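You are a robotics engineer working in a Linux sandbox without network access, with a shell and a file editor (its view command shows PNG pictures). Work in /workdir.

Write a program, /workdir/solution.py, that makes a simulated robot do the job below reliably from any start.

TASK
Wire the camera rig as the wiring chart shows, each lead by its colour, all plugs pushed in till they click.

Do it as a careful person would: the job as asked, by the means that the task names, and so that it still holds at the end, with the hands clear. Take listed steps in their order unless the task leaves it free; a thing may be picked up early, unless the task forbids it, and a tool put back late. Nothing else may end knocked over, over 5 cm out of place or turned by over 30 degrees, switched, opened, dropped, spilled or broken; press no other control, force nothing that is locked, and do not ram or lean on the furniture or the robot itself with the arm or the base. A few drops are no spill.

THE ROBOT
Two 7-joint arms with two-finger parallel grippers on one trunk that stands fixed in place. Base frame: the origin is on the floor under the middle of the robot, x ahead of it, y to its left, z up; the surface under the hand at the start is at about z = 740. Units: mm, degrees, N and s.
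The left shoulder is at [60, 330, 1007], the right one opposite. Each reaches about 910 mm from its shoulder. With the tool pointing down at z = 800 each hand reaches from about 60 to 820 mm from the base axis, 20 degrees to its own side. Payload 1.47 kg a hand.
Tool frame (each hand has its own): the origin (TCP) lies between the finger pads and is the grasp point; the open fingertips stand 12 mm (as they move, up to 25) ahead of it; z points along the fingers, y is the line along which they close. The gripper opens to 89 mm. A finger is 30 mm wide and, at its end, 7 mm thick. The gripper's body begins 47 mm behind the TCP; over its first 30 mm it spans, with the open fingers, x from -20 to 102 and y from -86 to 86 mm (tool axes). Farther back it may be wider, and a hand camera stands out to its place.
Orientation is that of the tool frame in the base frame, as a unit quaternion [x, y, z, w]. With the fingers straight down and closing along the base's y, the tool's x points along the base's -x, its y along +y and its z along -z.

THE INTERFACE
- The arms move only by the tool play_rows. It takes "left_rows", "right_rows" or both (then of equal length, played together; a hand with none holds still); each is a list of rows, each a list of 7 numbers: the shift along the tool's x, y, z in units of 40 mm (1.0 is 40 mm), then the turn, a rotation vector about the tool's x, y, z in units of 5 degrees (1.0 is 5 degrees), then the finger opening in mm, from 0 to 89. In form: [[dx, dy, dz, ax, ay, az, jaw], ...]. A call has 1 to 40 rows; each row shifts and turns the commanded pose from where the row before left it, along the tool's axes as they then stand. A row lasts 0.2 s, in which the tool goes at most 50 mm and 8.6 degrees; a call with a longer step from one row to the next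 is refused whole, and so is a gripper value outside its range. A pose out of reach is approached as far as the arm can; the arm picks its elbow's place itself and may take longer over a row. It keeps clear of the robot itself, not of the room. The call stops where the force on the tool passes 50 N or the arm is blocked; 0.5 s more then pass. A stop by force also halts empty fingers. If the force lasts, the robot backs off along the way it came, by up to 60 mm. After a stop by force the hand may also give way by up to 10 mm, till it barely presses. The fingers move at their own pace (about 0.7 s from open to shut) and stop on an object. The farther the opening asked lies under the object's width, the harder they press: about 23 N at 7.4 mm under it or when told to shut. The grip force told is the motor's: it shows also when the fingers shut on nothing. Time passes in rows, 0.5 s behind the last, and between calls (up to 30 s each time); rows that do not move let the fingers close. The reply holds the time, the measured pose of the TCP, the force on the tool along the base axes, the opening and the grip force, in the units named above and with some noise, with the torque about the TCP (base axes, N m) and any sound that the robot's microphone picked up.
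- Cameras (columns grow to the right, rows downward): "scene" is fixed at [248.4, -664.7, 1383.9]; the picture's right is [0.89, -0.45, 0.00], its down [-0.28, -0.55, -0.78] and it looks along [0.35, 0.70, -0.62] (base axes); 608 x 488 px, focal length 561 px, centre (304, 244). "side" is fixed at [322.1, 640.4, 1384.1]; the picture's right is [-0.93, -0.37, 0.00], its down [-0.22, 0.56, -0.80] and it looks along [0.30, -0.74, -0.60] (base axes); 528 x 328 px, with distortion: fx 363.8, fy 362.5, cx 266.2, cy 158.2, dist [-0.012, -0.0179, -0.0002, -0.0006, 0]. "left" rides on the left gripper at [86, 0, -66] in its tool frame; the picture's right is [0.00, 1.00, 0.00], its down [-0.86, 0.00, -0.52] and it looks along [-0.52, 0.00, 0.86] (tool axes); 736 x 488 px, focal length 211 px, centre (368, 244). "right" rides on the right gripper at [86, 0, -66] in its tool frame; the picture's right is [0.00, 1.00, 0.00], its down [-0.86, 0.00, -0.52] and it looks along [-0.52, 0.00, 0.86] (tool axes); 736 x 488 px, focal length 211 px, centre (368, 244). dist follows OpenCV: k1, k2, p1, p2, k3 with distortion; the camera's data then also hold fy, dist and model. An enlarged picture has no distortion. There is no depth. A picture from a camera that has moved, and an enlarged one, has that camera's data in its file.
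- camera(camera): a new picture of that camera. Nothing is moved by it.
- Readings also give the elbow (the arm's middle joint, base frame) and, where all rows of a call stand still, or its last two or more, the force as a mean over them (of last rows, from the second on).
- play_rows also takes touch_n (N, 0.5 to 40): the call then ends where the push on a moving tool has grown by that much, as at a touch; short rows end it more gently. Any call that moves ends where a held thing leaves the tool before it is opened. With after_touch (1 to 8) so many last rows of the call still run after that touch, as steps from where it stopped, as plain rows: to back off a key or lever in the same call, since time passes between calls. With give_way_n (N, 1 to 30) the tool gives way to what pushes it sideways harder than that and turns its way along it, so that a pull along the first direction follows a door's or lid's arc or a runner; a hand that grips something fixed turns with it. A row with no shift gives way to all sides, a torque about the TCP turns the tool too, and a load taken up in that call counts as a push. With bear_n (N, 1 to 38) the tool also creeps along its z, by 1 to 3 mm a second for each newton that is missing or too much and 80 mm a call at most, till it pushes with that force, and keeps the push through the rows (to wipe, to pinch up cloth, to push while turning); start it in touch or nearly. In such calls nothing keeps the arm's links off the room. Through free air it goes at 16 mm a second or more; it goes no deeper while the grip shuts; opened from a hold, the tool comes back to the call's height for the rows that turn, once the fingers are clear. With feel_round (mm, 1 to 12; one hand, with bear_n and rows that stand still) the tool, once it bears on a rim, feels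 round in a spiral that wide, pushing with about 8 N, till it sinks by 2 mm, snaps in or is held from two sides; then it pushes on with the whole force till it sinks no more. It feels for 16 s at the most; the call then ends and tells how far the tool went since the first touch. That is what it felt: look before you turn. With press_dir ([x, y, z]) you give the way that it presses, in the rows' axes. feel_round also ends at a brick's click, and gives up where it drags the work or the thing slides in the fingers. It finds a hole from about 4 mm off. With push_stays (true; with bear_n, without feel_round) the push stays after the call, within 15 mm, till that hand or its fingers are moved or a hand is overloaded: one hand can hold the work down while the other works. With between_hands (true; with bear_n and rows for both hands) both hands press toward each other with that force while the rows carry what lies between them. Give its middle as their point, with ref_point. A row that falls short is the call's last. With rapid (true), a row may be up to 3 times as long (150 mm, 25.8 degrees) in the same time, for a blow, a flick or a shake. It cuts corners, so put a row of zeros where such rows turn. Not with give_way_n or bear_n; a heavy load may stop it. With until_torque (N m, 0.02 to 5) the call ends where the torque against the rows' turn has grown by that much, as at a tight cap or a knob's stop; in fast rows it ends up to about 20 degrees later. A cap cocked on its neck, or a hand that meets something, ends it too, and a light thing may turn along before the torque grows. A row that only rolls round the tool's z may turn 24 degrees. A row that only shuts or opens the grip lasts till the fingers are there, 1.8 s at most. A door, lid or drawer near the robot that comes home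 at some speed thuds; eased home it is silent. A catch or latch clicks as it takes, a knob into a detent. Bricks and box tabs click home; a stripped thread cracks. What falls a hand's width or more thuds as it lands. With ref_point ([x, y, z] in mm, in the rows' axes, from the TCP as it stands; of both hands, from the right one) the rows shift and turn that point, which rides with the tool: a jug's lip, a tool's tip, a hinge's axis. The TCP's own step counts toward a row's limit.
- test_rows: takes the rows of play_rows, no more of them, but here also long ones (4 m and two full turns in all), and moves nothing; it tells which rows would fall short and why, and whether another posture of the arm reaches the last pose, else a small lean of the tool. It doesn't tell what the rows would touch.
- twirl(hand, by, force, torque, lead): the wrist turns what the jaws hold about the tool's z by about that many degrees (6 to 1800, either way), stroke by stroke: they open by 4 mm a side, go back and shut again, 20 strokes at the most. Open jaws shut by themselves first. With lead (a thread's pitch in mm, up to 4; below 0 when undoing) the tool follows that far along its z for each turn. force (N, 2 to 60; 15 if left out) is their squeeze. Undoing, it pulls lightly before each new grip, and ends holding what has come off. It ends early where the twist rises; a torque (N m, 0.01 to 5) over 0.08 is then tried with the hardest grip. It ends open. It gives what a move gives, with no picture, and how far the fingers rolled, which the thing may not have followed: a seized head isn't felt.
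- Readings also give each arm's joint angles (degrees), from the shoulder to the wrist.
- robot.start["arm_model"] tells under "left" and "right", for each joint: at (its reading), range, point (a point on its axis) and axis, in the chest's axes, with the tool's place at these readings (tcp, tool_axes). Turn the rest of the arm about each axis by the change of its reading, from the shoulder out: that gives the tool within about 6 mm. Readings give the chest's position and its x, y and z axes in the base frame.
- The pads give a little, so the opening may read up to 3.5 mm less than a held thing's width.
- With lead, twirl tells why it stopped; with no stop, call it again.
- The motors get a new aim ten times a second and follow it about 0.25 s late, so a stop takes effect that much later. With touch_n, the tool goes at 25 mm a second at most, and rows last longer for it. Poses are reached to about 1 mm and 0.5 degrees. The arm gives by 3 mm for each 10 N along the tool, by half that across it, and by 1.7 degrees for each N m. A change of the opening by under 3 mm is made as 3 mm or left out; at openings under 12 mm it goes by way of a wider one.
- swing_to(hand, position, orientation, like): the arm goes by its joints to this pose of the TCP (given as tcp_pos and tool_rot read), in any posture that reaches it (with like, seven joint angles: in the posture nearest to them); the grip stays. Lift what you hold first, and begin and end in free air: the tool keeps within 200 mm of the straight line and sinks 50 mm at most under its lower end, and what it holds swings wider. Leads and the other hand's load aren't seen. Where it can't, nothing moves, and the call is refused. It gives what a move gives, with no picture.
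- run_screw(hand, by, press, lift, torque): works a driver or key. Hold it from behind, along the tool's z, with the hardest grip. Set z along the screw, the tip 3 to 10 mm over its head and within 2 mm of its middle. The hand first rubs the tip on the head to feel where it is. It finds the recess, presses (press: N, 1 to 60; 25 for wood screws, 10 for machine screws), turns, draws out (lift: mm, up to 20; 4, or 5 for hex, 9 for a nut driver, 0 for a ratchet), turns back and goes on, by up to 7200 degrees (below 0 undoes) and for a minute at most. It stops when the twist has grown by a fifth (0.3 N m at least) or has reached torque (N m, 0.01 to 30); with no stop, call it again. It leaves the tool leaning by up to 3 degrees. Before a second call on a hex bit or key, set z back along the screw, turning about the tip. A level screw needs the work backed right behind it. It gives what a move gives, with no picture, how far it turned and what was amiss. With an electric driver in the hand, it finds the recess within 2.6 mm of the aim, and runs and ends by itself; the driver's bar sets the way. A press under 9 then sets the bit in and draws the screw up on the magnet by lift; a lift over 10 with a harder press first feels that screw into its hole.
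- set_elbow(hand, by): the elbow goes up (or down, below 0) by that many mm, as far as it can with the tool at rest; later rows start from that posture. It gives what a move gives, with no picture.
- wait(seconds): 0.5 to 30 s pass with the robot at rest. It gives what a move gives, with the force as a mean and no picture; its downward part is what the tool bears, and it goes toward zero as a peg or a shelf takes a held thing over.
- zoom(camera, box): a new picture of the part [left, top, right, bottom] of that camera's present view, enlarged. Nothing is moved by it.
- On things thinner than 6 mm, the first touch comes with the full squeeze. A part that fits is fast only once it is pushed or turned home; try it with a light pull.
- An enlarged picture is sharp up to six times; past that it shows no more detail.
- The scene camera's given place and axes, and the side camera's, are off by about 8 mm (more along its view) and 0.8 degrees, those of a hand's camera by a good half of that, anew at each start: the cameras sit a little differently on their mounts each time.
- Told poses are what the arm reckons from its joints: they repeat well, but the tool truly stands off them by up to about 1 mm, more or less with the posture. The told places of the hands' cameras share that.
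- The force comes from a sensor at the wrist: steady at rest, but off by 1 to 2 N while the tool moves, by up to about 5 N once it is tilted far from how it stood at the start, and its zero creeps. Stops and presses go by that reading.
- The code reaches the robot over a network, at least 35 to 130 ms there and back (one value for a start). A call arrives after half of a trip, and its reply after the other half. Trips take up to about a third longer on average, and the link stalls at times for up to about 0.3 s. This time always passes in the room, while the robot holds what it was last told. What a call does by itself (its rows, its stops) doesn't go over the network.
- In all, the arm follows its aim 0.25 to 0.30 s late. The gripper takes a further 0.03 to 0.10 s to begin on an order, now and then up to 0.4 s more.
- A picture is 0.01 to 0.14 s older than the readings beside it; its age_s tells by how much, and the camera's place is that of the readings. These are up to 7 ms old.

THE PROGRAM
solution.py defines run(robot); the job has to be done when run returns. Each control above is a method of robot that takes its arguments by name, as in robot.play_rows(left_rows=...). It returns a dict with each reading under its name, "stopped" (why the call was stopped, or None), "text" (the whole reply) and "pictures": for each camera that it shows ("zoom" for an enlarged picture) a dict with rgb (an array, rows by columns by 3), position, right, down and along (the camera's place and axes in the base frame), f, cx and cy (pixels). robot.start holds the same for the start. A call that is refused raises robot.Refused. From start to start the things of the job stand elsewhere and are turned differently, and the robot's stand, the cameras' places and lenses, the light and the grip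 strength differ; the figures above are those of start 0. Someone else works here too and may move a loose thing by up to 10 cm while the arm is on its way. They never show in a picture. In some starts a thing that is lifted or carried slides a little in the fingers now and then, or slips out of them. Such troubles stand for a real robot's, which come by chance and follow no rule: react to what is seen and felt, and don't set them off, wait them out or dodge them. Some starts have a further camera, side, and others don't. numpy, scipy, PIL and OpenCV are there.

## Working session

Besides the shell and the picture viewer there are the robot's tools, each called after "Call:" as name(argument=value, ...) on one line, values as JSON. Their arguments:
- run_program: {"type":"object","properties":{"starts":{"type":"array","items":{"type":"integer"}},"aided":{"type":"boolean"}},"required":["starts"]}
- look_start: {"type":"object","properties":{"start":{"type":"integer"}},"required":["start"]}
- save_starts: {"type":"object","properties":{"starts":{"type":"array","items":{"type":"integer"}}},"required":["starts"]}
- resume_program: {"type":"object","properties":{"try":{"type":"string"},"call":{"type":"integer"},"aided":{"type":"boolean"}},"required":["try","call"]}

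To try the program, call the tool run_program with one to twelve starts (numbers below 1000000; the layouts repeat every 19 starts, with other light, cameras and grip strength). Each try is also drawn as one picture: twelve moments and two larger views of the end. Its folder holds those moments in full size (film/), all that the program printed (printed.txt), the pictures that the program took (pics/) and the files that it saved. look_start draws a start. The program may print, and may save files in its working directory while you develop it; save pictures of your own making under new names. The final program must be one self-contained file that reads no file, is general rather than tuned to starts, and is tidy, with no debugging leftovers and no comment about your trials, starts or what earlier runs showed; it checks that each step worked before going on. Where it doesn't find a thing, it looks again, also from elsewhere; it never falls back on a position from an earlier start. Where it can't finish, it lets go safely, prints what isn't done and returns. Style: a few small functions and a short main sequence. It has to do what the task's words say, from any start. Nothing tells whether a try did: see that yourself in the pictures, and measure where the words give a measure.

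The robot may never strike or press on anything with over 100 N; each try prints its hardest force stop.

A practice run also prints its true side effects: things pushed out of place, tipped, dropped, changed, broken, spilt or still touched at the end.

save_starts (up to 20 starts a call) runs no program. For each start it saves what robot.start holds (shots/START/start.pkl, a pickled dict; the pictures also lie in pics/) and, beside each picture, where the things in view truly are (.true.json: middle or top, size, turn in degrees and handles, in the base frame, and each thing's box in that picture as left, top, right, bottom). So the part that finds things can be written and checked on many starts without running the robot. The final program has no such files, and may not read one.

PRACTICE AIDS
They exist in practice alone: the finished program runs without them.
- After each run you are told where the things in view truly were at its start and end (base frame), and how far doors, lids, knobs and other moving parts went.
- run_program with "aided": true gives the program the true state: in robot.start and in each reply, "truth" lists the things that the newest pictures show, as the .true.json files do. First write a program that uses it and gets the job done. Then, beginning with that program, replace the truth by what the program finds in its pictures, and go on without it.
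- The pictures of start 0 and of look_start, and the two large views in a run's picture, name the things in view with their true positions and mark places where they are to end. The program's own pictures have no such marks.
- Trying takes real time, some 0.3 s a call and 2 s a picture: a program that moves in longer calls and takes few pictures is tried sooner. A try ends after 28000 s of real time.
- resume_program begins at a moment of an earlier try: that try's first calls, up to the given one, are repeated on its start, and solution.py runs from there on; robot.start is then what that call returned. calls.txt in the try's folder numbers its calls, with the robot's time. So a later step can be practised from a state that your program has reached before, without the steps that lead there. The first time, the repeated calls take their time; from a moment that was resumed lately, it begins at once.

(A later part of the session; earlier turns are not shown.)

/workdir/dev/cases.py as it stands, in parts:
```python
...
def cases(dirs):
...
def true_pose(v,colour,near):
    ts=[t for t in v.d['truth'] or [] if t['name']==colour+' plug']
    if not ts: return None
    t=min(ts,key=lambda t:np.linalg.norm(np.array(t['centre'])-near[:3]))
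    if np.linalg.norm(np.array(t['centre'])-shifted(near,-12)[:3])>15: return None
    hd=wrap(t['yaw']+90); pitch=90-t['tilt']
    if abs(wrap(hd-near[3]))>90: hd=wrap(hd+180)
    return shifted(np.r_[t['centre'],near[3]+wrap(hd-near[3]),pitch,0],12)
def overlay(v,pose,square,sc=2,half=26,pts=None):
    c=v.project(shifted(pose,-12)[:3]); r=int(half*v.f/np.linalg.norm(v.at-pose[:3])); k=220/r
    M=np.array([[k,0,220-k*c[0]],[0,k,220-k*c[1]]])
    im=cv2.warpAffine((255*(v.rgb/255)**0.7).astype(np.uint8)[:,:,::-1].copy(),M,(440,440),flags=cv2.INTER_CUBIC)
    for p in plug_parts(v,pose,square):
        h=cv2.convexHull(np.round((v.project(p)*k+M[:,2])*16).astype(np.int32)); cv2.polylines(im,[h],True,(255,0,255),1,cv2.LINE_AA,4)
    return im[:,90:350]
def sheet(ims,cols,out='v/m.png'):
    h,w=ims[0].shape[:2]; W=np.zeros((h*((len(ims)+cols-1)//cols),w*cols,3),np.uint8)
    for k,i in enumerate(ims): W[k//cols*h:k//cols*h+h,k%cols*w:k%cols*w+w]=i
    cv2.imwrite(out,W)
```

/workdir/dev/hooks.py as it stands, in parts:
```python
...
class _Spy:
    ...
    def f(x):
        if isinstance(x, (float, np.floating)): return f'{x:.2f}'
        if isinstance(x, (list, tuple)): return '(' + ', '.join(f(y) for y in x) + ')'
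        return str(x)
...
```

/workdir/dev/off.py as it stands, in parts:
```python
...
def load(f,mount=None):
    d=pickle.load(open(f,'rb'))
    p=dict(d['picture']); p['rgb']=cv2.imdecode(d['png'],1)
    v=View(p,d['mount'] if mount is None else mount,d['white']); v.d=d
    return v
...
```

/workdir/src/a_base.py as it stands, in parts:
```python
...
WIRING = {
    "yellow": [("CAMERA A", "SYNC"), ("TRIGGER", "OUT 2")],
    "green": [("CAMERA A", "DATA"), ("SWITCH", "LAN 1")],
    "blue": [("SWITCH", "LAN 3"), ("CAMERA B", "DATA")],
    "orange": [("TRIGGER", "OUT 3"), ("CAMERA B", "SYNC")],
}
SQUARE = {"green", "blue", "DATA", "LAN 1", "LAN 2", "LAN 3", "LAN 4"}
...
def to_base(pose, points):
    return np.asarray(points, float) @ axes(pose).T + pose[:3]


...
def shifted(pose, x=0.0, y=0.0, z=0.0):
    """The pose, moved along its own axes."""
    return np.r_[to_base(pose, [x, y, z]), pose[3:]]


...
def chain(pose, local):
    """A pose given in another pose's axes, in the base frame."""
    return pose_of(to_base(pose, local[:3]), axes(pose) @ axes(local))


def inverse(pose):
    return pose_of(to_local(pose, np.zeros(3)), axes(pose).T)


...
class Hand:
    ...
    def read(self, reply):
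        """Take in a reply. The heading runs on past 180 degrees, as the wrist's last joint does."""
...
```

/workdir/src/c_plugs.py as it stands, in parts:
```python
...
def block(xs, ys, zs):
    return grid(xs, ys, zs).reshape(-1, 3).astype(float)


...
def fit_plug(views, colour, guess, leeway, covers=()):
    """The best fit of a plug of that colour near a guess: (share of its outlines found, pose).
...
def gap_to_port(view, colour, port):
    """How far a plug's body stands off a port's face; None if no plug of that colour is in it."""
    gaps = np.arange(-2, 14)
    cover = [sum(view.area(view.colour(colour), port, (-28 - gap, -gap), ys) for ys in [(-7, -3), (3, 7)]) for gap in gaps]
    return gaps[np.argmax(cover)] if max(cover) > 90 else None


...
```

```bash
cd /workdir; cat src/d_handle.py
```

```text
# ---------------------------------------------------------------- handling a plug

OPEN = 22
GRIP_BACK = 19
SHALLOW = 4.8  # Fingertips this high over the table pass over a cable.
ASKEW = 15.8  # A square plug that reads this wide lies on its corners in the fingers.
FINGERTIPS = block([-15, 15], [-18, 18], [-25])
CARRY_HEIGHT = TABLE + 96
SEARCH = [(0, 0), (0, 2), (0, -2), (2, 0), (-2, 0), (0, 4), (0, -4)]


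def gripper_outline():
    """Points on the slightly opened gripper, in the hand's own axes."""
    heights = np.arange(-25, 62, 2.5)
    widths = np.interp(heights, [-25, -17, 20, 45, 62], [18, 26, 31, 63, 63])
    fingers = [block([-15, 0, 15], np.linspace(-w, w, 9), [z]) for z, w in zip(heights, widths)]
    body = block(np.linspace(-20, 102, 16), np.linspace(-52, 52, 9), [47, 55, 62])
    return np.vstack(fingers + [body, block([-20, 0, 20], [-55, 55], np.arange(70, 200, 10))])


GRIPPER = gripper_outline()


def collides(pose, rig, seated=(), margin=3.0):
    """Whether the gripper at this pose would touch the rig or a plug in its port."""
    points = to_base(pose, GRIPPER)
    x, y, _ = to_local(rig, points).T
    hit = (x > -margin) & (np.abs(y) < 325) & (points[:, 2] < DEVICE_TOP + 3) | (x > -5) & (points[:, 2] < TABLE + 14)
    for port in seated:
        x, y, z = to_local(port, points).T
        hit |= (x > -55) & (np.abs(y) < 10) & (np.abs(z) < 10)
    return hit.any()


def over_table(pose):
    """How high the fingertips are over the table."""
    return to_base(pose, FINGERTIPS)[:, 2].min() - TABLE


def grasp_pose(spot, rig, seated, lean):
    """The hand's pose that takes a spot of a lead deeply and clear of the rig, rolled nearest to `lean`; or None."""
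    tilts = itertools.product(range(0, -25, -4), [lean, *range(-33, 34, 3)])
    for pitch, roll in sorted(tilts, key=lambda tilt: abs(tilt[1] - lean) + 0.6 * abs(tilt[0])):
        pose = shifted(np.r_[spot[:4], pitch, roll], z=19)
        pose = shifted(pose, z=-min(over_table(pose), 9) / axes(pose)[2, 2])
        if not collides(pose, rig, seated):
            return pose
    return None


def take(hand, pose, spare=0.0):
    """Close the fingers at a pose. If it is on the table, feel for that and keep `spare` mm above it."""
    above = lambda: -to_local(hand.pose, pose[:3])[2]
    if not (hand.travel(shifted(pose, z=88)) and hand.move(shifted(pose, z=25))):
        return False
    hand.settle(shifted(pose, z=25), within=0.8)
    hand.move(shifted(pose, z=7), step=4, touch_n=6)
    if above() > 22:
        return False
    if over_table(pose) > max(spare, 0.5):
        hand.move(pose, step=1.5, touch_n=5)
    else:
        for _ in range(2):
            hand.move(shifted(pose, z=-7), step=1, touch_n=4.5)
            note('touch', above(), hand.force)
            if over_table(hand.pose) < 2.5:
                break
        else:
            spare = 0
        # A tilted hand's lower finger lifts as it closes, so the hand may sink by as much.
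        hand.move(shifted(hand.pose, z=spare or 0.5 - 5 * abs(np.sin(np.radians(pose[5])))))
    if above() > 7:
        return False
    hand.grip(0)
    note('grip', above(), hand.force, hand.width)
    return hand.width > 2


def let_go(hand):
    """Open the fingers and rise. A cable that is drawn taut round them gets slack, so that it falls off."""
    hand.grip(max(hand.jaw, OPEN))
    for rise in (20, 40, 40):
        if hand.pose[2] < TRAVEL_HEIGHT:
            hand.move(shifted(hand.pose, z=rise), touch_n=7)
        pull = np.linalg.norm(hand.force[:2])
        if pull > 2.2:
            note('ease', hand.force, hand.pose)
            hand.move(hand.pose + np.r_[30 * hand.force[:2] / pull, 0, 0, 0, 0], touch_n=7)


def carry(hand, goal, height=CARRY_HEIGHT):
    """Lift what the hand holds and bring it over a pose. False if the lead snags or slips out."""
    width, start = hand.width, hand.pose
    for pose in (shifted(start, z=height - start[2]), np.r_[goal[:2], height, goal[3:]]):
        if not hand.move(pose, touch_n=9) or hand.width < max(width - 4, 2):
            note('carry failed', hand.stopped, hand.width, width, hand.force)
            return False
    return True


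def lay_down(hand):
    """Lower what the hand holds till it touches the table, and let go."""
    if hand.jaw == 0 and hand.width > 2:
        hand.move(hand.pose - [0, 0, over_table(hand.pose) - 1.5, 0, 0, 0], step=3, touch_n=5)
    let_go(hand)


def check_held(hand, colour, held):
    """The plug's pose in the hand as the camera shows it; None if it isn't seen there."""
    view = hand.look(to_base(hand.pose, held[:3]), zoom=4)
    fingers = [to_base(hand.pose, block([-15, 15], [side * (hand.width / 2 - 1.2), side * 15], [-25, 10])) for side in (-1, 1)]
    plug = chain(hand.pose, held)
    for _ in range(3):
        share, plug = fit_plug([view], colour, plug, [15, 10, 15, 15, 30], fingers)
        if share > 0.9:
            break
    seen = chain(inverse(hand.pose), plug) * [1, 0, 1, 0, 1, colour in SQUARE] - [0, 0, 0, 0, 0.4, 0]
    note('in hand', seen, share)
    if share < 0.72 or colour in SQUARE and not shows_latch(view, colour, plug):
        return None
    if np.all(np.abs(seen - held)[[0, 2, 4]] < [2.5, 2.5, 3]):
        seen[:3] = (seen + held)[:3] / 2
    return seen


def along_port(hand, port, distance):
    """The hand's pose, moved that far toward a port."""
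    return np.r_[hand.pose[:3] + axes(port)[:, 0] * distance, hand.pose[3:]]


def press(hand, port):
    """Push the held plug on into its port. True if it clicks."""
    for force in (20, 30):
        hand.move(along_port(hand, port, 24), step=1.2, touch_n=force)
        note('push', force, hand.clicked, to_local(port, hand.pose[:3]), hand.force)
        if hand.clicked or hand.width < 8:
            break
    return hand.clicked


def push_home(hand, port, held):
    """Feel the held plug's nose into the port and push till it clicks. Draws it back if it doesn't."""
    seat = hand.unwound(chain(port, inverse(held)))
    at = lambda x, y=0.0, z=0.0: np.r_[seat[:3] + axes(port) @ [x, y, z], seat[3:]]
    depth = lambda: to_local(port, to_base(hand.pose, held[:3]))[0]
    if not hand.move(at(-22), step=5, touch_n=9):
        return False
    for y, z in SEARCH:
        hand.move(at(-18, y, z))
        hand.settle(at(-18, y, z))
        hand.move(at(6, y, z), step=1.5, touch_n=10)
        note('in?', y, z, hand.pose - at(0), hand.force)
        if hand.clicked or depth() > -10.5 and press(hand, port):
            return True
        if depth() > -8 or hand.width < 8:
            break
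    hand.move(along_port(hand, port, -24 - depth()), step=5)
    return False


def insert(hand, colour, held, port):
    """Bring the held plug to its port, see how it sits in the fingers, and plug it in."""
    for _ in range(2):
        if not carry(hand, hand.unwound(chain(shifted(port, -26), inverse(held)))):
            return False
        held = check_held(hand, colour, held)
        if held is None or abs(held[5]) > 10 or abs(held[4]) > 35 or collides(chain(port, inverse(held)), port, margin=0.5):
            return False
        if push_home(hand, port, held):
            return True
    return False
```

```bash
cd /workdir; cat src/e_job.py; cat dev/hooks.py
```

```text
# ---------------------------------------------------------------- the job

class Job:
    def __init__(self, robot):
        self.hands = [Hand(robot, "left"), Hand(robot, "right")]
        self.rig = None
        self.ports = {}
        self.done = set()
        self.tries = dict.fromkeys(WIRING, 0)
        self.misses = dict.fromkeys(WIRING, 0)

    def nearest_hand(self, pose):
        return min(self.hands, key=lambda hand: np.linalg.norm(pose[:2] - hand.shoulder))

    def use(self, hand):
        """That hand, with the other one out of its way."""
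        self.hands[hand is self.hands[0]].park()
        hand.jaw = OPEN
        return hand

    def open_ports(self, colour):
        return [key for key in WIRING[colour] if key in self.ports and key not in self.done]

    def seated(self):
        return [self.ports[key] for key in self.done]

    def grasp(self, hand, spot, lean=0):
        pose = grasp_pose(spot, self.rig, self.seated(), lean)
        return hand.unwound(pose) if pose is not None and hand.reaches(pose) else None

    def find_ports(self):
        for x, hand in itertools.product((380, 300), self.hands):
            self.use(hand).travel(hand.camera_pose([x, 60 * hand.side, TABLE + 340], -180 * hand.side, 22))
            self.rig = sight_rig(hand.look())
            if self.rig is not None:
                break
        else:
            return
        along = lambda name, label: DEVICES[name][0] + DEVICES[name][1][label]
        for hand in self.hands:
            keys = [key for key in sum(WIRING.values(), []) if self.nearest_hand(shifted(self.rig, 0, along(*key))) is hand]
            devices = survey(self.use(hand), self.rig, [name for name in DEVICES if name in dict(keys)])
            note(hand.name, hand.mount, devices)
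            self.ports.update({(name, label): shifted(devices[name], 0, DEVICES[name][1][label])
                               for name, label in keys if name in devices})
        if self.ports:
            self.rig = np.mean([shifted(pose, 0, -along(*key)) for key, pose in self.ports.items()], 0)

    def overview(self, hand, attempt):
        """A picture of the table from above, with the seated plugs painted over."""
        x, y, zoom = [(520, 20, 1.5), (480, 170, 1.2), (540, -70, 1.0), (400, 80, 1.0)][attempt % 4]
        self.use(hand).travel(hand.camera_pose([x, y * hand.side, TABLE + 330], 0, -28))
        view = hand.look([x, y * hand.side, TABLE], zoom)
        for port in self.seated():
            view.blank(to_base(port, block([-50, 3], [-10, 10], [-9, 9])))
        return view

    def candidates(self, table, colour):
        """Rough poses of a lead's loose plugs, in the order to try them, each with the port that leaves no twist."""
        found = sight_plugs(table, colour, (250, -560), (self.rig[0] - 3, 560), 1.5)
        note('overview', colour, found)
        keys, plugs = self.open_ports(colour), [pose for _, pose in found]
        pairs = [(plug, min(keys, key=lambda key: abs(self.ports[key][1] - plug[1]))) for plug in plugs]
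        if len(keys) > 1 and len(found) > 1 and found[1][0] > 0.7 * found[0][0]:
            far, near = sorted(plugs[:2], key=lambda plug: -plug[0])
            pairs[:2] = zip([far, near], keys if to_local(near, far[:3])[1] > 0 else keys[::-1])
        return pairs

    def inspect(self, hand, colour, rough):
        """A picture from straight above a plug, and its pose; None if it isn't there."""
        middle = shifted(rough, -13)[:3]
        above = hand.camera_pose(middle + [0, 0, 178], hand.unwound(rough, 150)[3])
        if not hand.reaches(above, 10):
            above = hand.camera_pose(middle + [0, 0, 178], hand.bearing(rough))
        self.use(hand).travel(hand.unwound(above))
        view = hand.look(shifted(rough, -45)[:3], zoom=1.8)
        for _, flat in sight_plugs(view, colour, middle[:2] - 20, middle[:2] + 20, 0.8)[:1]:
            fits = [fit_plug([view], colour, tail_up(flat, pitch), [10, 10, 2, 20, 12]) for pitch in (0, 25, 50)]
            share, plug = max(fits, key=lambda fit: fit[0] - abs(fit[1][4]) / 500)
            note('inspect', plug, share, [f[0] for f in fits])
            if share > 0.45:
                return view, plug
        return view, None

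    def body_grasp(self, hand, plug):
        """The hand's pose that takes a plug so that it can be plugged in, or None."""
        pose = self.grasp(hand, shifted(plug, -GRIP_BACK - max(plug[4], 0) / 6))
        return pose if pose is not None and abs(pose[5]) < 25 and pose[4] > -13 else None

    def pick(self, hand, colour, view, plug, spare):
        """Take the plug by its body, after a second look. Gives its pose in the hand, or None."""
        hand.travel(shifted(self.body_grasp(hand, plug), z=88))
        second = hand.look(shifted(plug, -13)[:3], zoom=3)
        share, plug = fit_plug([view, second], colour, plug, [10, 10, 10, 20, 30])
        note('pick', plug, share, hand.pose[4:], spare)
        if abs(plug[4]) < 6 and shifted(plug, -13)[2] < LYING_HEIGHT + 4:
            plug = np.r_[plug[:2], LYING_HEIGHT, plug[3], 0, 0]
        grasp = self.body_grasp(hand, plug)
        if share < 0.45 or grasp is None:
            return None
        if take(hand, grasp, spare) and 11.5 < hand.width < (17.3 if colour in SQUARE else 14.3):
            held = chain(inverse(hand.pose), plug) * [1, 0, 1, 0, 1, 0]
            note('held', held)
            return held
        let_go(hand)
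        return None

    def bare_place(self, table, colour, plug, hands, clear=95):
        """The way from a plug to the nearest bare place that is so far clear of the rig and in these hands' reach."""
        xs, ys = np.arange(280, self.rig[0], 2.0), np.arange(-450, 450, 2.0)
        bare = table.sample(1 - table.colour("any"), grid(xs, ys, [TABLE + 3])) > 0.5
        room = 2 * cv2.distanceTransform(bare.astype(np.uint8), cv2.DIST_L2, 3)[::4, ::4].ravel()
        places, body = block(xs[::4], ys[::4], [LYING_HEIGHT]), shifted(plug, -GRIP_BACK)
        crossed = table.sample(table.others(colour), np.linspace(body[:3], places, 60, axis=1))[:, 15:].max(1)
        cost = np.linalg.norm(places - body[:3], axis=1) + 6 * np.maximum(38 - room, 0) + 40 * crossed
        cost += 1e4 * (to_local(self.rig, places)[:, 0] > -clear)
        tethers = [(hand.shoulder, REACH - 40) for hand in hands]
        tethers += [(self.ports[key][:2], 440) for key in WIRING[colour] if key in self.done]
        for anchor, length in tethers:
            cost += 1e4 * (np.linalg.norm(places[:, :2] - anchor, axis=1) > length)
        return np.r_[places[cost.argmin(), :2] - body[:2], 0, 0, 0, 0]

    def shift_lead(self, hand, colour, view, plug, way, tip):
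        """Take a lead where the fingers have most room, and lift its plug that way or draw it back by its cable.

        With `tip` (1 or -1) the plug is also rolled over by a quarter turn.
        """
        spots, holds = lead_spots(view, colour, plug), []
        crowds = np.array([crowding(view, colour, spot, 7 if i < 4 else 4) for i, spot in enumerate(spots)])
        for i in range(4 if tip else 0, len(spots)):
            back = shifted(spots[i], -75) - [min(max(plug[0] - self.rig[0] + 60, 0), 30), 0, 0, 0, 0, 0]
            grasp = self.grasp(hand, spots[i], -24 * tip)
            release = self.grasp(hand, spots[i] + way if i < 6 or tip else back, 40 * tip)
            if grasp is not None and release is not None:
                spare = SHALLOW * (i < 5 and crowds[i, 1] > 15 and not tip)
                cost = crowds[i] @ [4, 0.3 if spare else 1, 3] + crowds[i:i + 6, 0].max() + 8 * i
                holds.append((cost + 3 * abs(grasp[5] + 24 * tip) - 2 * grasp[4], i, grasp, spare, release))
        if holds:
            best = sorted(holds)[:3]
            _, i, grasp, spare, release = best[self.tries[colour] // 3 % len(best)]
            note('pull free', [(h[1], int(h[0])) for h in holds], i, grasp, spare, release - grasp, tip)
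            hand.jaw = OPEN if i < 4 else 15
            if take(hand, grasp, spare):
                carry(hand, np.r_[release[:3], grasp[3], release[4:]], TABLE + 75)
            lay_down(hand)

    def plug_in(self, hand, colour, held, key, aside):
        """Plug in what the hand holds; failing that, lay it down at `aside`."""
        port = self.ports[key]
        if hand.reaches(shifted(port, -10)) and hand.width < ASKEW and insert(hand, colour, held, port):
            note('DONE', key)
            self.done.add(key)
            let_go(hand)
            return
        note('aside', aside)
        if hand.width > 2:
            carry(hand, aside)
        lay_down(hand)

    def step(self, colour):
        """Plug in one end of a lead, or bring it to where it can be taken better."""
        table = self.overview(self.nearest_hand(self.ports[self.open_ports(colour)[0]]), self.tries[colour] // 2)
        for rough, key in self.candidates(table, colour):
            owner = self.nearest_hand(self.ports[key])
            hand = owner if owner.reaches(shifted(rough, -GRIP_BACK), 8) else self.nearest_hand(rough)
            note('==', colour, key, rough, hand.name)
            view, plug = self.inspect(hand, colour, rough)
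            if plug is not None:
                break
        else:
            return
        over, beside, bulk = crowding(view, colour, shifted(plug, -GRIP_BACK), 7)
        tip = 0
        if colour in SQUARE and not shows_latch(view, colour, plug):
            tip = np.sign(plug[5]) if abs(plug[5]) > 8 else (-1) ** (self.tries[colour] // 4)
        note('crowding', over, beside, bulk, not tip)
        way = self.bare_place(table, colour, plug, [hand, owner], 160 if tip else 95)
        if tip or over > 10 or bulk > 70 or self.misses[colour] > 1 or self.body_grasp(hand, plug) is None:
            self.misses[colour] = 0
            return self.shift_lead(hand, colour, view, plug, way, tip)
        held = self.pick(hand, colour, view, plug, SHALLOW * (beside > 15))
        self.misses[colour] = self.misses[colour] + 1 if held is None else 0
        if held is not None:
            self.plug_in(hand, colour, held, key, hand.pose * [1, 1, 1, 1, 0, 0] + way)
            if key not in self.done and hand is owner:
                self.check_port(colour, key, False)

    def wire(self, colour):
        for _ in range(8):
            left = len(self.open_ports(colour))
            if left:
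                self.step(colour)
                self.tries[colour] = 0 if len(self.open_ports(colour)) < left else self.tries[colour] + 1

    def check_port(self, colour, key, doubtful):
        """Look whether a port holds its plug, and push home one that stands out or may have come loose."""
        port = self.ports[key]
        hand = self.use(self.nearest_hand(port))
        hand.travel(hand.camera_pose(shifted(port, -5, 0, 160)[:3], port[3]))
        gap = gap_to_port(hand.look(shifted(port, -20)[:3], zoom=3), colour, port)
        note('check', key, gap, doubtful)
        if gap is not None and gap < 3.5 and key in self.done and not doubtful:
            return
        self.done.discard(key)
        if gap is None:
            return
        if take(hand, hand.unwound(shifted(port, -gap - GRIP_BACK - 1, 0, 18))) and (press(hand, port) or gap < 3.5):
            self.done.add(key)
        elif hand.jaw == 0 and hand.width > 8:
            hand.move(along_port(hand, port, -22), step=5)
            return self.plug_in(hand, colour, np.r_[GRIP_BACK, 0, -18, 0, 0, 0], key, hand.unwound(shifted(port, -150)))
        let_go(hand)

    def check_ports(self):
        doubtful = any(hand.popped for hand in self.hands)
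        for hand in self.hands:
            hand.popped = False
        leads = {key: colour for colour, keys in WIRING.items() for key in keys}
        for key in sorted(self.ports, key=lambda key: self.ports[key][1]):
            self.check_port(leads[key], key, doubtful)

    def missing(self):
        return [(colour, key) for colour, keys in WIRING.items() for key in keys if key not in self.done]


def run(robot):
    job = Job(robot)
    try:
        job.find_ports()
        for _ in range(3):
            for colour in WIRING:
                job.wire(colour)
            job.check_ports()
            if not job.missing():
                break
    except robot.Refused as refusal:
        print(f"The robot refused a move: {refusal}")
    for hand in job.hands:
        if hand.jaw == 0:
            lay_down(hand)
        hand.park()
    for colour, key in job.missing():
        print(f"Not done: the {colour} lead is not in {' '.join(key)}.")

# ---- development hooks
import pickle as _pk, time as _tm
np.set_printoptions(precision=1, suppress=True, linewidth=220)
_n = [0]
def _log(*a):
    with open('log.txt', 'a') as f: print(*a, file=f)
_look = Hand.look
def _dlook(self, *a, **k):
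    v = _look(self, *a, **k); _n[0] += 1; v.tag = _n[0]
    with open(f'v{_n[0]:03d}.pkl', 'wb') as f:
        _pk.dump({'picture': {k: x for k, x in v.picture.items() if k != 'rgb'}, 'png': cv2.imencode('.png', v.picture['rgb'])[1], 'mount': self.mount, 'white': self.white, 'pose': self.pose, 'hand': self.name, 'width': self.width, 'args': (a, k), 'truth': _truth[0]}, f)
    near = ''
    if a and _truth[0]:
        t = min([t for t in _truth[0] if 'plug' in t['name']] or [None], key=lambda t: t and np.linalg.norm(np.array(t['centre']) - a[0]))
        if t and np.linalg.norm(np.array(t['centre']) - a[0]) < 40: near = f"{t['name']} {t['centre']} hd {wrap(t.get('yaw', 0) + 90)} tilt {t.get('tilt')} local {to_local(self.pose, t['centre'])}"
    _log(f'  [v{_n[0]:03d}] {self.name} call {_calls[0]}', near)
    return v
Hand.look = _dlook
_truth = [None]; _calls = [0]
class _Spy:
    def __init__(s, r): s._r = r; s.start = r.start; s.Refused = r.Refused
    def __getattr__(s, k):
        def call(**kw):
            rep = getattr(s._r, k)(**kw); _calls[0] += 1
            if 'truth' in rep and rep.get('pictures'): _truth[0] = rep['truth']
            if k == 'play_rows' and (rep['stopped'] and kw.get('touch_n') != 4.5 or rep.get('heard')):
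                h = 'left' if 'left_rows' in kw else 'right'
                _log(f"    call {_calls[0]} t={rep['t']} {h} {rep[h+'_tcp_pos']} F={rep[h+'_ft_force']} heard={rep.get('heard')} stop={str(rep['stopped'])[30:130]}")
            return rep
        return call
_move = Hand.move
def _dmove(self, goal, *a, **k):
    ok = _move(self, goal, *a, **k)
    if not ok and not self.stopped: _log(f'    call {_calls[0]} SHORT', self.name, np.asarray(goal), self.pose - goal, self.force)
    return ok
Hand.move = _dmove
def note(*a):
    def f(x):
        if isinstance(x, (float, np.floating)): return f'{x:.2f}'
        if isinstance(x, (list, tuple)): return '(' + ', '.join(f(y) for y in x) + ')'
        return str(x)
    _log(f'c{_calls[0]}', *[f(x) for x in a])
_run = run
def run(robot):
    return _run(_Spy(robot))
```

```bash
cd /workdir; cat dev/off.py; cat dev/brief.py; cat dev/t_insp.py; ls runs | tr '\n' ' '; diff src_010/a_base.py src/a_base.py
```

```text
import pickle,glob,sys,os
sys.path.insert(0,'/workdir')
_src=''.join(open(f).read() for f in sorted(glob.glob('/workdir/src/*.py')))
exec(compile(_src,'src','exec'))
np.set_printoptions(precision=2,suppress=True,linewidth=200)
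def load(f,mount=None):
    d=pickle.load(open(f,'rb'))
    p=dict(d['picture']); p['rgb']=cv2.imdecode(d['png'],1)
    v=View(p,d['mount'] if mount is None else mount,d['white']); v.d=d
    return v
DBG=0
import sys,glob,re
for d in sorted(glob.glob(sys.argv[1]),key=lambda s:int(s.split('start')[1])):
    out=[]
    for l in open(d+'/log.txt'):
        m=re.match(r'c(\d+) (.*)',l)
        if 'heard=' in l and 'heard=None' not in l and 'snap' not in l and 'click' not in l: out.append('HEARD:'+l.split('heard=')[1].split('stop')[0].strip()[:20])
        if 'SHORT' in l: out.append('SHORT'+l.split()[1])
        if 'stop=' in l and re.search('blocked|held t|passed|50',l.split('stop=')[1]): out.append('STOP'+l.split()[1]+':'+l.split('stop=')[1][:30].strip())
        if not m: continue
        c,t=m.groups()
        if t.startswith('=='): out.append(f'| {t.split()[1][0]}{c}')
        elif t.startswith('DONE'): out.append('OK')
        elif t.startswith('pull free'): out.append('pull')
        elif t.startswith('ease'): out.append('EASE')
        elif t.startswith('aside'): out.append('aside')
        elif t.startswith('carry failed'): out.append('SNAG' if 'True' in t else 'slip')
        elif t.startswith('in?') and not t.startswith('in? 0 0'): out.append('?')
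        elif t.startswith('push') and 'False' in t: out.append('p')
        elif t.startswith('inspect') and float(re.search(r'(\d\.\d\d|0) \(',t)[1])<0.45: out.append('unseen')
        elif t.startswith('check'):
            g=t.split(')')[1].split()
            if g[0] not in('0','1','-1') or g[1]=='True': out.append('chk:'+g[0]+('!' if g[1]=='True' else ''))
        elif t.startswith('crowding') and t.endswith('False'): out.append('NOLATCH')
    print(d.split('_')[1],' '.join(out).replace('| ','|'))
exec(open('dev/off.py').read()); exec(open('dev/cases.py').read())
cv2.setNumThreads(1)
ims=[]
for d in sorted(glob.glob(sys.argv[1])):
    for l in open(d+'/log.txt'):
        m=re.match(r'  \[v(\d+)\]',l)
        if m: f=f'{d}/v{m[1]}.pkl'
        if ' == ' in l: c=l.split()[2]; rough=np.array(nums(l.split('[')[1])[:6])
        if re.match(r'c\d+ inspect',l):
            v=load(f); mid=shifted(rough,-13)[:3]
            for _,flat in sight_plugs(v,c,mid[:2]-20,mid[:2]+20,0.8)[:1]:
                fits=[fit_plug([v],c,tail_up(flat,p),[10,10,2,20,12]) for p in (0,25,50)]
                q,p=max(fits,key=lambda fit:fit[0]-abs(fit[1][4])/500)
                T=true_pose(v,c,p); cr=np.array(crowding(v,c,shifted(p,-19),7))
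                if T is None or abs(T[4]-p[4])>7 or q<0.6 or cr[2]>20:
                    print(f[9:],c,p,round(q,2),np.array([x[0] for x in fits]),None if T is None else T[4],cr,len(lead_spots(v,c,p))); ims.append(overlay(v,p,c in SQUARE,half=40))
sheet(ims[:21],7,'v/m2.png')
002_start0 003_start0 004_start0 005_start0 006_start0 007_start12 007_start15 007_start3 007_start7 008_start0 008_start1 008_start2 008_start3 008_start4 008_start5 009_start0 009_start10 009_start11 009_start12 009_start2 009_start3 009_start4 009_start5 009_start6 009_start7 009_start8 009_start9 010_start0 010_start1 010_start10 010_start11 010_start2 010_start3 010_start4 010_start5 010_start6 010_start7 010_start8 010_start9 011_start5 012_start12 012_start13 012_start14 012_start15 012_start16 012_start17 012_start18 012_start22 012_start23 012_start24 012_start25 012_start27 149a150
>         self.aim = self.pose
174a176,179
>     def held_back(self):
>         """Whether something keeps the hand from the pose last commanded."""
>         return np.abs(self.pose - self.aim).max() > 4
> 
175a181,182
>         if self.held_back():
>             self.move(self.pose)
181a189,190
>         if self.stopped:
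>             self.aim = self.pose
185,186c194,196
<         start, goal = self.pose, np.asarray(goal, float)
<         way = goal - start
---
>         start = self.aim if self.held_back() else self.pose
>         self.aim = np.array(goal, float)
>         way = self.aim - start
195c205
<         return np.abs(self.pose - goal).max() < 6
---
>         return np.abs(self.pose - self.aim).max() < 6
```

```bash
cd /workdir; grep -h -B1 " check " runs/012_start24/log.txt runs/012_start13/log.txt runs/012_start25/log.txt runs/010_start5/log.txt | grep -v '^--' | cut -c1-170 | paste - - | cut -c1-230; ls runs/012_start13 | head -20
```

```text
  [v054] right call 394 blue plug [688.0, -353.0, 790.0] hd 0.0 tilt 90 local [ 80.2  -1.1 -94.6]	c394 check (CAMERA B, DATA) 1 True
  [v055] right call 408 orange plug [688.0, -317.0, 790.0] hd 0.0 tilt 90 local [ 80.4   0.1 -94.2]	c408 check (CAMERA B, SYNC) 0 True
  [v056] right call 425 blue plug [688.0, -164.0, 790.0] hd 0.0 tilt 90 local [ 80.   -0.5 -93.8]	c425 check (SWITCH, LAN 3) 1 True
  [v057] right call 441 	c441 check (SWITCH, LAN 1) None True
  [v058] left call 445 orange plug [688.0, 0.0, 790.0] hd 0.0 tilt 90 local [ 79.9  -0.5 -91.3]	c445 check (TRIGGER, OUT 3) -1 True
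  [v059] left call 459 yellow plug [688.0, 40.0, 790.0] hd 0.0 tilt 91 local [ 80.   -0.4 -94.4]	c459 check (TRIGGER, OUT 2) -1 True
  [v060] left call 475 yellow plug [688.0, 243.0, 790.0] hd 0.0 tilt 90 local [ 80.8  37.1 -92.9]	c475 check (CAMERA A, DATA) None True
  [v061] left call 478 yellow plug [688.0, 243.0, 790.0] hd 0.0 tilt 90 local [ 81.1  -0.3 -92.9]	c478 check (CAMERA A, SYNC) -1 True
  [v070] right call 551 blue plug [687.0, -353.0, 789.0] hd 0.0 tilt 92 local [ 78.1  -0.3 -96. ]	c551 check (CAMERA B, DATA) 1 False
  [v071] right call 554 orange plug [688.0, -317.0, 790.0] hd 0.0 tilt 91 local [ 79.3  -0.7 -94.7]	c554 check (CAMERA B, SYNC) 0 False
  [v072] right call 557 blue plug [687.0, -163.0, 789.0] hd 0.0 tilt 92 local [ 77.9   0.5 -94.7]	c557 check (SWITCH, LAN 3) 1 False
  [v073] right call 560 green plug [688.0, -87.0, 790.0] hd 0.0 tilt 90 local [ 80.2   0.9 -94. ]	c560 check (SWITCH, LAN 1) 0 False
  [v074] left call 564 orange plug [688.0, 0.0, 790.0] hd 1.0 tilt 90 local [ 80.8  -1.7 -90.9]	c564 check (TRIGGER, OUT 3) 0 False
  [v075] left call 567 yellow plug [688.0, 40.0, 790.0] hd 0.0 tilt 91 local [ 80.   -0.4 -94. ]	c567 check (TRIGGER, OUT 2) -1 False
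  [v076] left call 570 green plug [687.0, 207.0, 790.0] hd 0.0 tilt 90 local [ 78.9   0.6 -94.1]	c570 check (CAMERA A, DATA) 0 False
  [v077] left call 573 yellow plug [688.0, 243.0, 790.0] hd 0.0 tilt 91 local [ 81.    0.2 -93.1]	c573 check (CAMERA A, SYNC) -1 False
  [v047] left call 318 	c318 check (TRIGGER, OUT 3) None False
  [v060] right call 430 blue plug [687.0, -303.0, 790.0] hd 0.0 tilt 90 local [ 78.9  -0.8 -94.1]	c430 check (CAMERA B, DATA) 0 False
  [v061] right call 433 orange plug [688.0, -267.0, 790.0] hd 0.0 tilt 90 local [ 80.3  -0.3 -94.6]	c433 check (CAMERA B, SYNC) 0 False
  [v062] right call 436 blue plug [688.0, -114.0, 790.0] hd 0.0 tilt 90 local [ 79.8  -1.3 -95.2]	c436 check (SWITCH, LAN 3) 0 False
  [v063] right call 439 green plug [685.0, -36.0, 790.0] hd -7.0 tilt 91 local [ 77.6   1.7 -95. ]	c439 check (SWITCH, LAN 1) 3 False
  [v064] left call 443 orange plug [688.0, 50.0, 790.0] hd 0.0 tilt 90 local [ 78.7  -2.5 -91.9]	c443 check (TRIGGER, OUT 3) 0 False
  [v065] left call 446 yellow plug [688.0, 90.0, 790.0] hd -1.0 tilt 91 local [ 80.2  -0.6 -92.6]	c446 check (TRIGGER, OUT 2) 0 False
  [v066] left call 449 green plug [687.0, 256.0, 790.0] hd 3.0 tilt 90 local [ 77.9  -2.  -94.2]	c449 check (CAMERA A, DATA) 1 False
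  [v067] left call 452 yellow plug [688.0, 293.0, 790.0] hd 0.0 tilt 90 local [ 79.8  -0.7 -92.6]	c452 check (CAMERA A, SYNC) 0 False
  [v029] left call 167 yellow plug [688.0, 293.0, 790.0] hd 0.0 tilt 91 local [ 80.2  37.6 -93.1]	c167 check (CAMERA A, DATA) None False
  [v033] left call 199 yellow plug [688.0, 293.0, 790.0] hd 0.0 tilt 91 local [ 83.2  36.6 -93.5]	c199 check (CAMERA A, DATA) None False
  [v054] right call 356 blue plug [688.0, -303.0, 790.0] hd 0.0 tilt 90 local [ 79.5 -35.7 -94.5]	c356 check (CAMERA B, SYNC) None False
  [v059] right call 389 blue plug [688.0, -303.0, 790.0] hd 0.0 tilt 90 local [ 79.7   0.7 -93.9]	c389 check (CAMERA B, DATA) 0 False
  [v060] right call 392 orange plug [688.0, -267.0, 790.0] hd 0.0 tilt 90 local [ 78.2   0.1 -95.8]	c392 check (CAMERA B, SYNC) -1 False
  [v061] right call 395 blue plug [688.0, -114.0, 790.0] hd 0.0 tilt 90 local [ 80.6  -0.  -94. ]	c395 check (SWITCH, LAN 3) 0 False
  [v062] right call 398 green plug [683.0, -35.0, 789.0] hd -7.0 tilt 91 local [ 74.2   2.9 -96.2]	c398 check (SWITCH, LAN 1) 4 False
  [v064] left call 421 orange plug [688.0, 50.0, 790.0] hd 0.0 tilt 90 local [ 80.8   1.  -90.2]	c421 check (TRIGGER, OUT 3) 0 False
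  [v065] left call 424 yellow plug [688.0, 90.0, 790.0] hd 0.0 tilt 90 local [ 80.1   0.9 -93.5]	c424 check (TRIGGER, OUT 2) 0 False
  [v066] left call 427 green plug [687.0, 257.0, 790.0] hd 0.0 tilt 90 local [ 78.9   0.7 -93. ]	c427 check (CAMERA A, DATA) 0 False
  [v067] left call 430 yellow plug [688.0, 293.0, 790.0] hd 0.0 tilt 91 local [ 81.1   1.9 -92.6]	c430 check (CAMERA A, SYNC) 0 False
  [v052] right call 352 blue plug [688.0, -353.0, 790.0] hd 0.0 tilt 90 local [ 79.5 -37.2 -91.8]	c352 check (CAMERA B, SYNC) None False
  [v057] right call 384 blue plug [688.0, -353.0, 790.0] hd 0.0 tilt 90 local [ 78.9  -1.  -94.5]	c384 check (CAMERA B, DATA) 0 True
  [v058] right call 397 orange plug [688.0, -317.0, 790.0] hd -1.0 tilt 90 local [ 78.2  -1.7 -94.9]	c397 check (CAMERA B, SYNC) 0 True
  [v059] right call 410 blue plug [688.0, -164.0, 790.0] hd 0.0 tilt 90 local [ 80.8  -0.8 -93.7]	c410 check (SWITCH, LAN 3) 0 True
  [v060] right call 424 	c424 check (SWITCH, LAN 1) None True
  [v061] right call 427 orange plug [688.0, 0.0, 790.0] hd 0.0 tilt 90 local [ 79.5   1.  -93.2]	c427 check (TRIGGER, OUT 3) 0 True
  [v062] left call 443 yellow plug [688.0, 40.0, 790.0] hd 0.0 tilt 90 local [ 79.8   0.7 -90.5]	c443 check (TRIGGER, OUT 2) 0 True
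  [v063] left call 458 green plug [687.0, 207.0, 790.0] hd 1.0 tilt 90 local [ 78.2   0.7 -94.1]	c458 check (CAMERA A, DATA) 0 True
  [v064] left call 472 yellow plug [688.0, 243.0, 790.0] hd 0.0 tilt 91 local [ 78.1   0.3 -94.6]	c472 check (CAMERA A, SYNC) 0 True
  [v071] right call 537 blue plug [687.0, -353.0, 789.0] hd 0.0 tilt 92 local [ 78.   -1.4 -95.6]	c537 check (CAMERA B, DATA) 1 False
  [v072] right call 540 orange plug [688.0, -317.0, 790.0] hd -1.0 tilt 91 local [ 80.3  -0.5 -93.8]	c540 check (CAMERA B, SYNC) 0 False
  [v073] right call 543 blue plug [687.0, -164.0, 789.0] hd 0.0 tilt 92 local [ 78.9  -0.8 -95.8]	c543 check (SWITCH, LAN 3) 0 False
  [v074] right call 546 green plug [688.0, -87.0, 790.0] hd 0.0 tilt 90 local [ 79.3  -0.6 -94.2]	c546 check (SWITCH, LAN 1) 0 False
  [v075] right call 549 orange plug [688.0, 0.0, 790.0] hd 0.0 tilt 91 local [ 79.8   1.3 -93.7]	c549 check (TRIGGER, OUT 3) 0 False
  [v076] left call 553 yellow plug [688.0, 40.0, 790.0] hd 0.0 tilt 91 local [ 80.7  -0.1 -94.1]	c553 check (TRIGGER, OUT 2) 0 False
  [v077] left call 556 green plug [687.0, 207.0, 790.0] hd 0.0 tilt 91 local [ 78.    0.1 -93. ]	c556 check (CAMERA A, DATA) 0 False
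  [v078] left call 559 yellow plug [688.0, 243.0, 790.0] hd 0.0 tilt 91 local [ 80.3   1.  -93.5]	c559 check (CAMERA A, SYNC) 0 False
calls.txt
film
film.png
log.txt
pics
printed.txt
solution.py
v001.pkl
v002.pkl
v003.pkl
v004.pkl
v005.pkl
v006.pkl
v007.pkl
v008.pkl
v009.pkl
v010.pkl
v011.pkl
v012.pkl
v013.pkl
```

```bash
cd /workdir; cat dev/cases.py | head -60; cat > dev/t_chk.py <<'E'
exec(open('dev/off.py').read()); exec(open('dev/cases.py').read())
cv2.setNumThreads(1)
ims=[];R=[]
leads = {key: colour for colour, keys in WIRING.items() for key in keys}
for d in sorted(sum([glob.glob(a) for a in sys.argv[1:]],[])):
    for l in open(d+'/log.txt'):
        m=re.match(r'  \[v(\d+)\]',l)
        if m: f=f'{d}/v{m[1]}.pkl'
        m=re.match(r'c\d+ check \((.*), (.*)\) (\S+)',l)
        if m:
            key=(m[1],m[2]); c=leads[key]; v=load(f)
            at=v.d['args'][0][0]; hd=v.d['pose'][3]
            port=shifted(np.r_[at,hd,0,0],20)
            gap=gap_to_port(v,c,port)
            if gap is None: continue
            cover=[to_base(port,block([0.5,40],[-30,30],[-20,29]))]
            q,p=fit_plug([v],c,shifted(port,-max(gap,0)),[10,10,0.3,20,0.5],cover)
            L=chain(inverse(port),p); T=true_pose(v,c,p)
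            T=chain(inverse(port),T) if T is not None else np.full(6,np.nan)
            R.append(np.r_[c in SQUARE,gap,q,L[0],L[1],L[3],T[0],T[1],T[3]])
            if q<0.7 or abs(L[0])>1.2 or abs(L[3])>2 or abs(T[3])>2: print(f[5:],key,R[-1]); ims.append(overlay(v,p,c in SQUARE,half=40))
R=np.array(R)
for s in (0,1):
    print(np.nanpercentile(R[R[:,0]==s],[0,5,50,95,100],axis=0))
sheet(ims[:21],7,'v/m2.png')
E
time python dev/t_chk.py 'runs/012_*' 'runs/010_*'
```

```text
# collect in-hand and pick cases from logs
import re
def nums(s): return [float(x) for x in re.findall(r'-?\d+\.?\d*(?:e-?\d+)?',s)]
def cases(dirs):
    H,P=[],[]
    for d in dirs:
        L=open(d+'/log.txt').read().split('\n'); views=[]
        for i,l in enumerate(L):
            m=re.match(r'  \[v(\d+)\]',l)
            if m: views.append(f'{d}/v{m[1]}.pkl')
            if ' == ' in l: colour=l.split()[2]
            if re.match(r'c\d+ held',l): held=np.array(nums(l.split('held')[1]))
            if re.match(r'c\d+ inspect',l): ins=np.array(nums(l.split('inspect')[1])[:6])
            if re.match(r'c\d+ pick',l): P.append((views[-2],views[-1],colour,ins,np.array(nums(l.split('pick')[1])[:6])))
            if ' in hand ' in l: H.append((views[-1],colour,held,np.array(nums(l.split('in hand')[1])[:6])))
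    return H,P
def true_pose(v,colour,near):
    ts=[t for t in v.d['truth'] or [] if t['name']==colour+' plug']
    if not ts: return None
    t=min(ts,key=lambda t:np.linalg.norm(np.array(t['centre'])-near[:3]))
    if np.linalg.norm(np.array(t['centre'])-shifted(near,-12)[:3])>15: return None
    hd=wrap(t['yaw']+90); pitch=90-t['tilt']
    if abs(wrap(hd-near[3]))>90: hd=wrap(hd+180)
    return shifted(np.r_[t['centre'],near[3]+wrap(hd-near[3]),pitch,0],12)
def overlay(v,pose,square,sc=2,half=26,pts=None):
    c=v.project(shifted(pose,-12)[:3]); r=int(half*v.f/np.linalg.norm(v.at-pose[:3])); k=220/r
    M=np.array([[k,0,220-k*c[0]],[0,k,220-k*c[1]]])
    im=cv2.warpAffine((255*(v.rgb/255)**0.7).astype(np.uint8)[:,:,::-1].copy(),M,(440,440),flags=cv2.INTER_CUBIC)
    for p in plug_parts(v,pose,square):
        h=cv2.convexHull(np.round((v.project(p)*k+M[:,2])*16).astype(np.int32)); cv2.polylines(im,[h],True,(255,0,255),1,cv2.LINE_AA,4)
    return im[:,90:350]
def sheet(ims,cols,out='v/m.png'):
    h,w=ims[0].shape[:2]; W=np.zeros((h*((len(ims)+cols-1)//cols),w*cols,3),np.uint8)
    for k,i in enumerate(ims): W[k//cols*h:k//cols*h+h,k%cols*w:k%cols*w+w]=i
    cv2.imwrite(out,W)
010_start0/v051.pkl ('SWITCH', 'LAN 1') [ 1.    0.    0.92 -0.39  1.3  -4.98 -0.51  1.19 -5.  ]
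010_start2/v058.pkl ('CAMERA B', 'SYNC') [ 0.   -1.    0.88  1.23 -0.86 -0.95  0.19 -0.96 -1.11]
010_start4/v077.pkl ('TRIGGER', 'OUT 2') [ 0.    1.    0.88 -1.26  1.49  0.01 -1.05  1.97  0.11]
010_start6/v072.pkl ('TRIGGER', 'OUT 3') [ 0.   -2.    0.87  1.66 -0.63 -0.19  2.01 -0.07  0.23]
010_start6/v073.pkl ('TRIGGER', 'OUT 2') [ 0.   -1.    0.88  1.7  -1.16 -0.53  2.01 -0.29 -0.34]
010_start6/v075.pkl ('CAMERA A', 'SYNC') [ 0.   -1.    0.88  1.46 -1.23  0.15  1.72 -0.18  0.77]
012_start13/v063.pkl ('SWITCH', 'LAN 1') [ 1.    3.    0.93 -2.73  0.27 -7.16 -2.58 -0.31 -6.89]
012_start13/v066.pkl ('CAMERA A', 'DATA') [ 1.    1.    0.97 -0.18 -0.63  3.2  -0.83 -1.01  2.89]
012_start15/v074.pkl ('CAMERA B', 'DATA') [ 1.   -1.    0.92  2.02  0.96  0.19  0.94 -1.51  0.  ]
012_start15/v075.pkl ('CAMERA B', 'SYNC') [ 0.   -2.    0.81  1.86  0.71 -0.19  1.03 -1.64 -0.34]
012_start15/v076.pkl ('SWITCH', 'LAN 3') [ 1.   -2.    0.91  2.14  0.92  0.14  1.39 -1.57 -0.23]
012_start15/v110.pkl ('CAMERA B', 'DATA') [ 1.   -2.    0.91  2.15  0.7   0.15  0.93 -1.55 -0.11]
012_start15/v111.pkl ('CAMERA B', 'SYNC') [ 0.   -2.    0.89  1.75  0.88 -0.06  1.04 -1.55 -0.12]
012_start15/v112.pkl ('SWITCH', 'LAN 3') [ 1.   -2.    0.91  1.97  1.12  0.11  1.39 -1.57 -0.23]
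012_start16/v096.pkl ('TRIGGER', 'OUT 2') [ 0.    0.    0.9   0.01 -1.38 -2.3   0.56  0.1  -2.41]
012_start16/v098.pkl ('CAMERA A', 'SYNC') [ 0.    0.    0.85 -0.18 -1.85 -2.35  0.55 -0.11 -2.41]
012_start16/v167.pkl ('TRIGGER', 'OUT 2') [ 0.    0.    0.9   0.25 -1.08 -2.49  0.56  0.01 -2.64]
012_start16/v169.pkl ('CAMERA A', 'SYNC') [ 0.    0.    0.83 -0.02 -1.54 -2.54  0.55 -0.2  -2.64]
012_start16/v239.pkl ('TRIGGER', 'OUT 2') [ 0.    0.    0.89  0.02 -1.23 -2.42  0.56  0.05 -2.52]
012_start16/v241.pkl ('CAMERA A', 'SYNC') [ 0.    0.    0.86 -0.06 -1.51 -2.42  0.55 -0.16 -2.52]
012_start18/v057.pkl ('TRIGGER', 'OUT 3') [ 0.   -2.    0.89  1.62 -1.12 -0.32  2.01 -0.59  0.23]
012_start18/v058.pkl ('TRIGGER', 'OUT 2') [ 0.   -1.    0.89  1.39 -1.02 -0.32  1.8  -0.54  0.34]
012_start22/v122.pkl ('SWITCH', 'LAN 3') [ 1.   -1.    0.91  1.27 -1.11 -0.02 -0.32  0.11  0.46]
012_start22/v127.pkl ('CAMERA A', 'SYNC') [ 0.    1.    0.79 -1.39  0.21  0.63 -0.65  1.23  0.57]
012_start22/v170.pkl ('TRIGGER', 'OUT 2') [ 0.    4.    0.98 -0.03  2.24  5.51  0.29  3.24  5.62]
012_start22/v172.pkl ('CAMERA A', 'SYNC') [ 0.    1.    0.78 -1.32 -0.19  0.14 -0.64  1.03  0.  ]
012_start25/v062.pkl ('SWITCH', 'LAN 1') [ 1.    4.    0.9  -3.77  1.28 -6.72 -5.09  1.62 -7.11]
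012_start27/v158.pkl ('TRIGGER', 'OUT 3') [ 0.    7.    0.93 -1.14  5.44 15.5  -0.9   5.55 14.96]
[[ 0.   -2.    0.75 -1.39 -1.85 -2.54 -1.05 -2.62 -2.64]
 [ 0.   -1.    0.81 -0.96 -1.27 -1.37 -0.72 -1.83 -1.45]
 [ 0.    0.    0.89  0.41  0.13 -0.1   0.55 -0.16 -0.  ]
 [ 0.    1.    0.95  1.4   1.11  0.64  1.72  1.41  0.78]
 [ 0.    7.    0.99  1.86  5.44 15.5   2.01  5.55 14.96]]
[[ 1.   -2.    0.87 -3.77 -1.91 -7.16 -5.09 -2.6  -7.11]
 [ 1.   -1.    0.89 -0.73 -1.1  -0.5  -1.38 -1.58 -0.52]
 [ 1.    0.    0.92  0.26 -0.1   0.01  0.22 -0.15  0.  ]
 [ 1.    1.    0.97  1.15  1.04  0.62  1.24  1.22  0.67]
 [ 1.    4.    0.99  2.15  1.47  3.2   1.39  2.19  2.89]]
real	0m40.664s
user	0m39.812s
sys	0m0.895s
```

```bash
cd /workdir; python dev/brief.py 'runs/012_start24' | cut -c1-900; python dev/brief.py 'runs/010_start5' | cut -c1-900; grep -n "pop" runs/012_start24/log.txt | cut -c1-200; cat dev/peek.py; cat dev/show.py
```

```text
start24 |y49 OK |y80 OK |g110 OK |g141 SHORT146 OK |b177 OK |b209 pull |b230 OK |o261 pull HEARD:pop, pop |o284 pull |o306 OK |o339 pull |o360 OK chk:1! p p chk:0! p p EASE chk:1! p p chk:None! chk:-1! p p chk:-1! p p EASE chk:None! chk:-1! p p |g491 OK |g521 OK
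start5 |y49 OK |y79 ? OK |g113 OK |g145 OK |b176 OK |b207 pull |b225 pull HEARD:pop, thud |b245 OK |o274 pull |o294 OK |o324 aside chk:None |o355 OK chk:0! p p chk:0! p p chk:0! p p chk:None! chk:0! p p chk:0! p p chk:0! p p chk:0! p p |g486 pull |g506 OK
145:    call 281 t=479.2 right [329.3, -450.0, 999.7] F=[0.7, 0.3, -0.8] heard=pop, pop stop=

def run(robot):
    s = robot.start
    pics = {'left': robot.camera(camera='left')['pictures']['left'], 'right': robot.camera(camera='right')['pictures']['right']}
    s.setdefault('pictures', {}).update(pics)
    L, R = Hand(robot, 'left'), Hand(robot, 'right')
    print(R.pose, R.force, R.width)
    robot.camera(camera='scene')
    aim = np.r_[R.pose[:2], R.pose[2] - 10, 100, 50, 0]
    L.travel(L.unwound(shifted(aim, *(-CAMERA_AT - 220 * CAMERA_AXES[:, 2]))))
    L.look(R.pose[:3], zoom=2)
    L.look()
# show.py run v1 v2 ... : montage of saved views -> v/m.png
import sys,pickle,cv2,numpy as np
run=sys.argv[1]; ims=[]
for a in sys.argv[2:]:
    if '_' in a: run=a; continue
    d=pickle.load(open(f'/workdir/runs/{run}/v{int(a):03d}.pkl','rb')); im=cv2.imdecode(d['png'],1)[:,:,::-1]
    im=cv2.resize(np.ascontiguousarray(im),(600,398),interpolation=cv2.INTER_AREA); cv2.putText(im,f'{run[4:]} v{a}',(5,20),0,0.6,(0,0,255),2); ims.append(im)
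c=min(3,len(ims)); W=np.zeros((398*((len(ims)+c-1)//c),600*c,3),np.uint8)
for k,i in enumerate(ims): W[k//c*398:k//c*398+398,k%c*600:k%c*600+600]=i
cv2.imwrite('/workdir/v/m.png',W)
```

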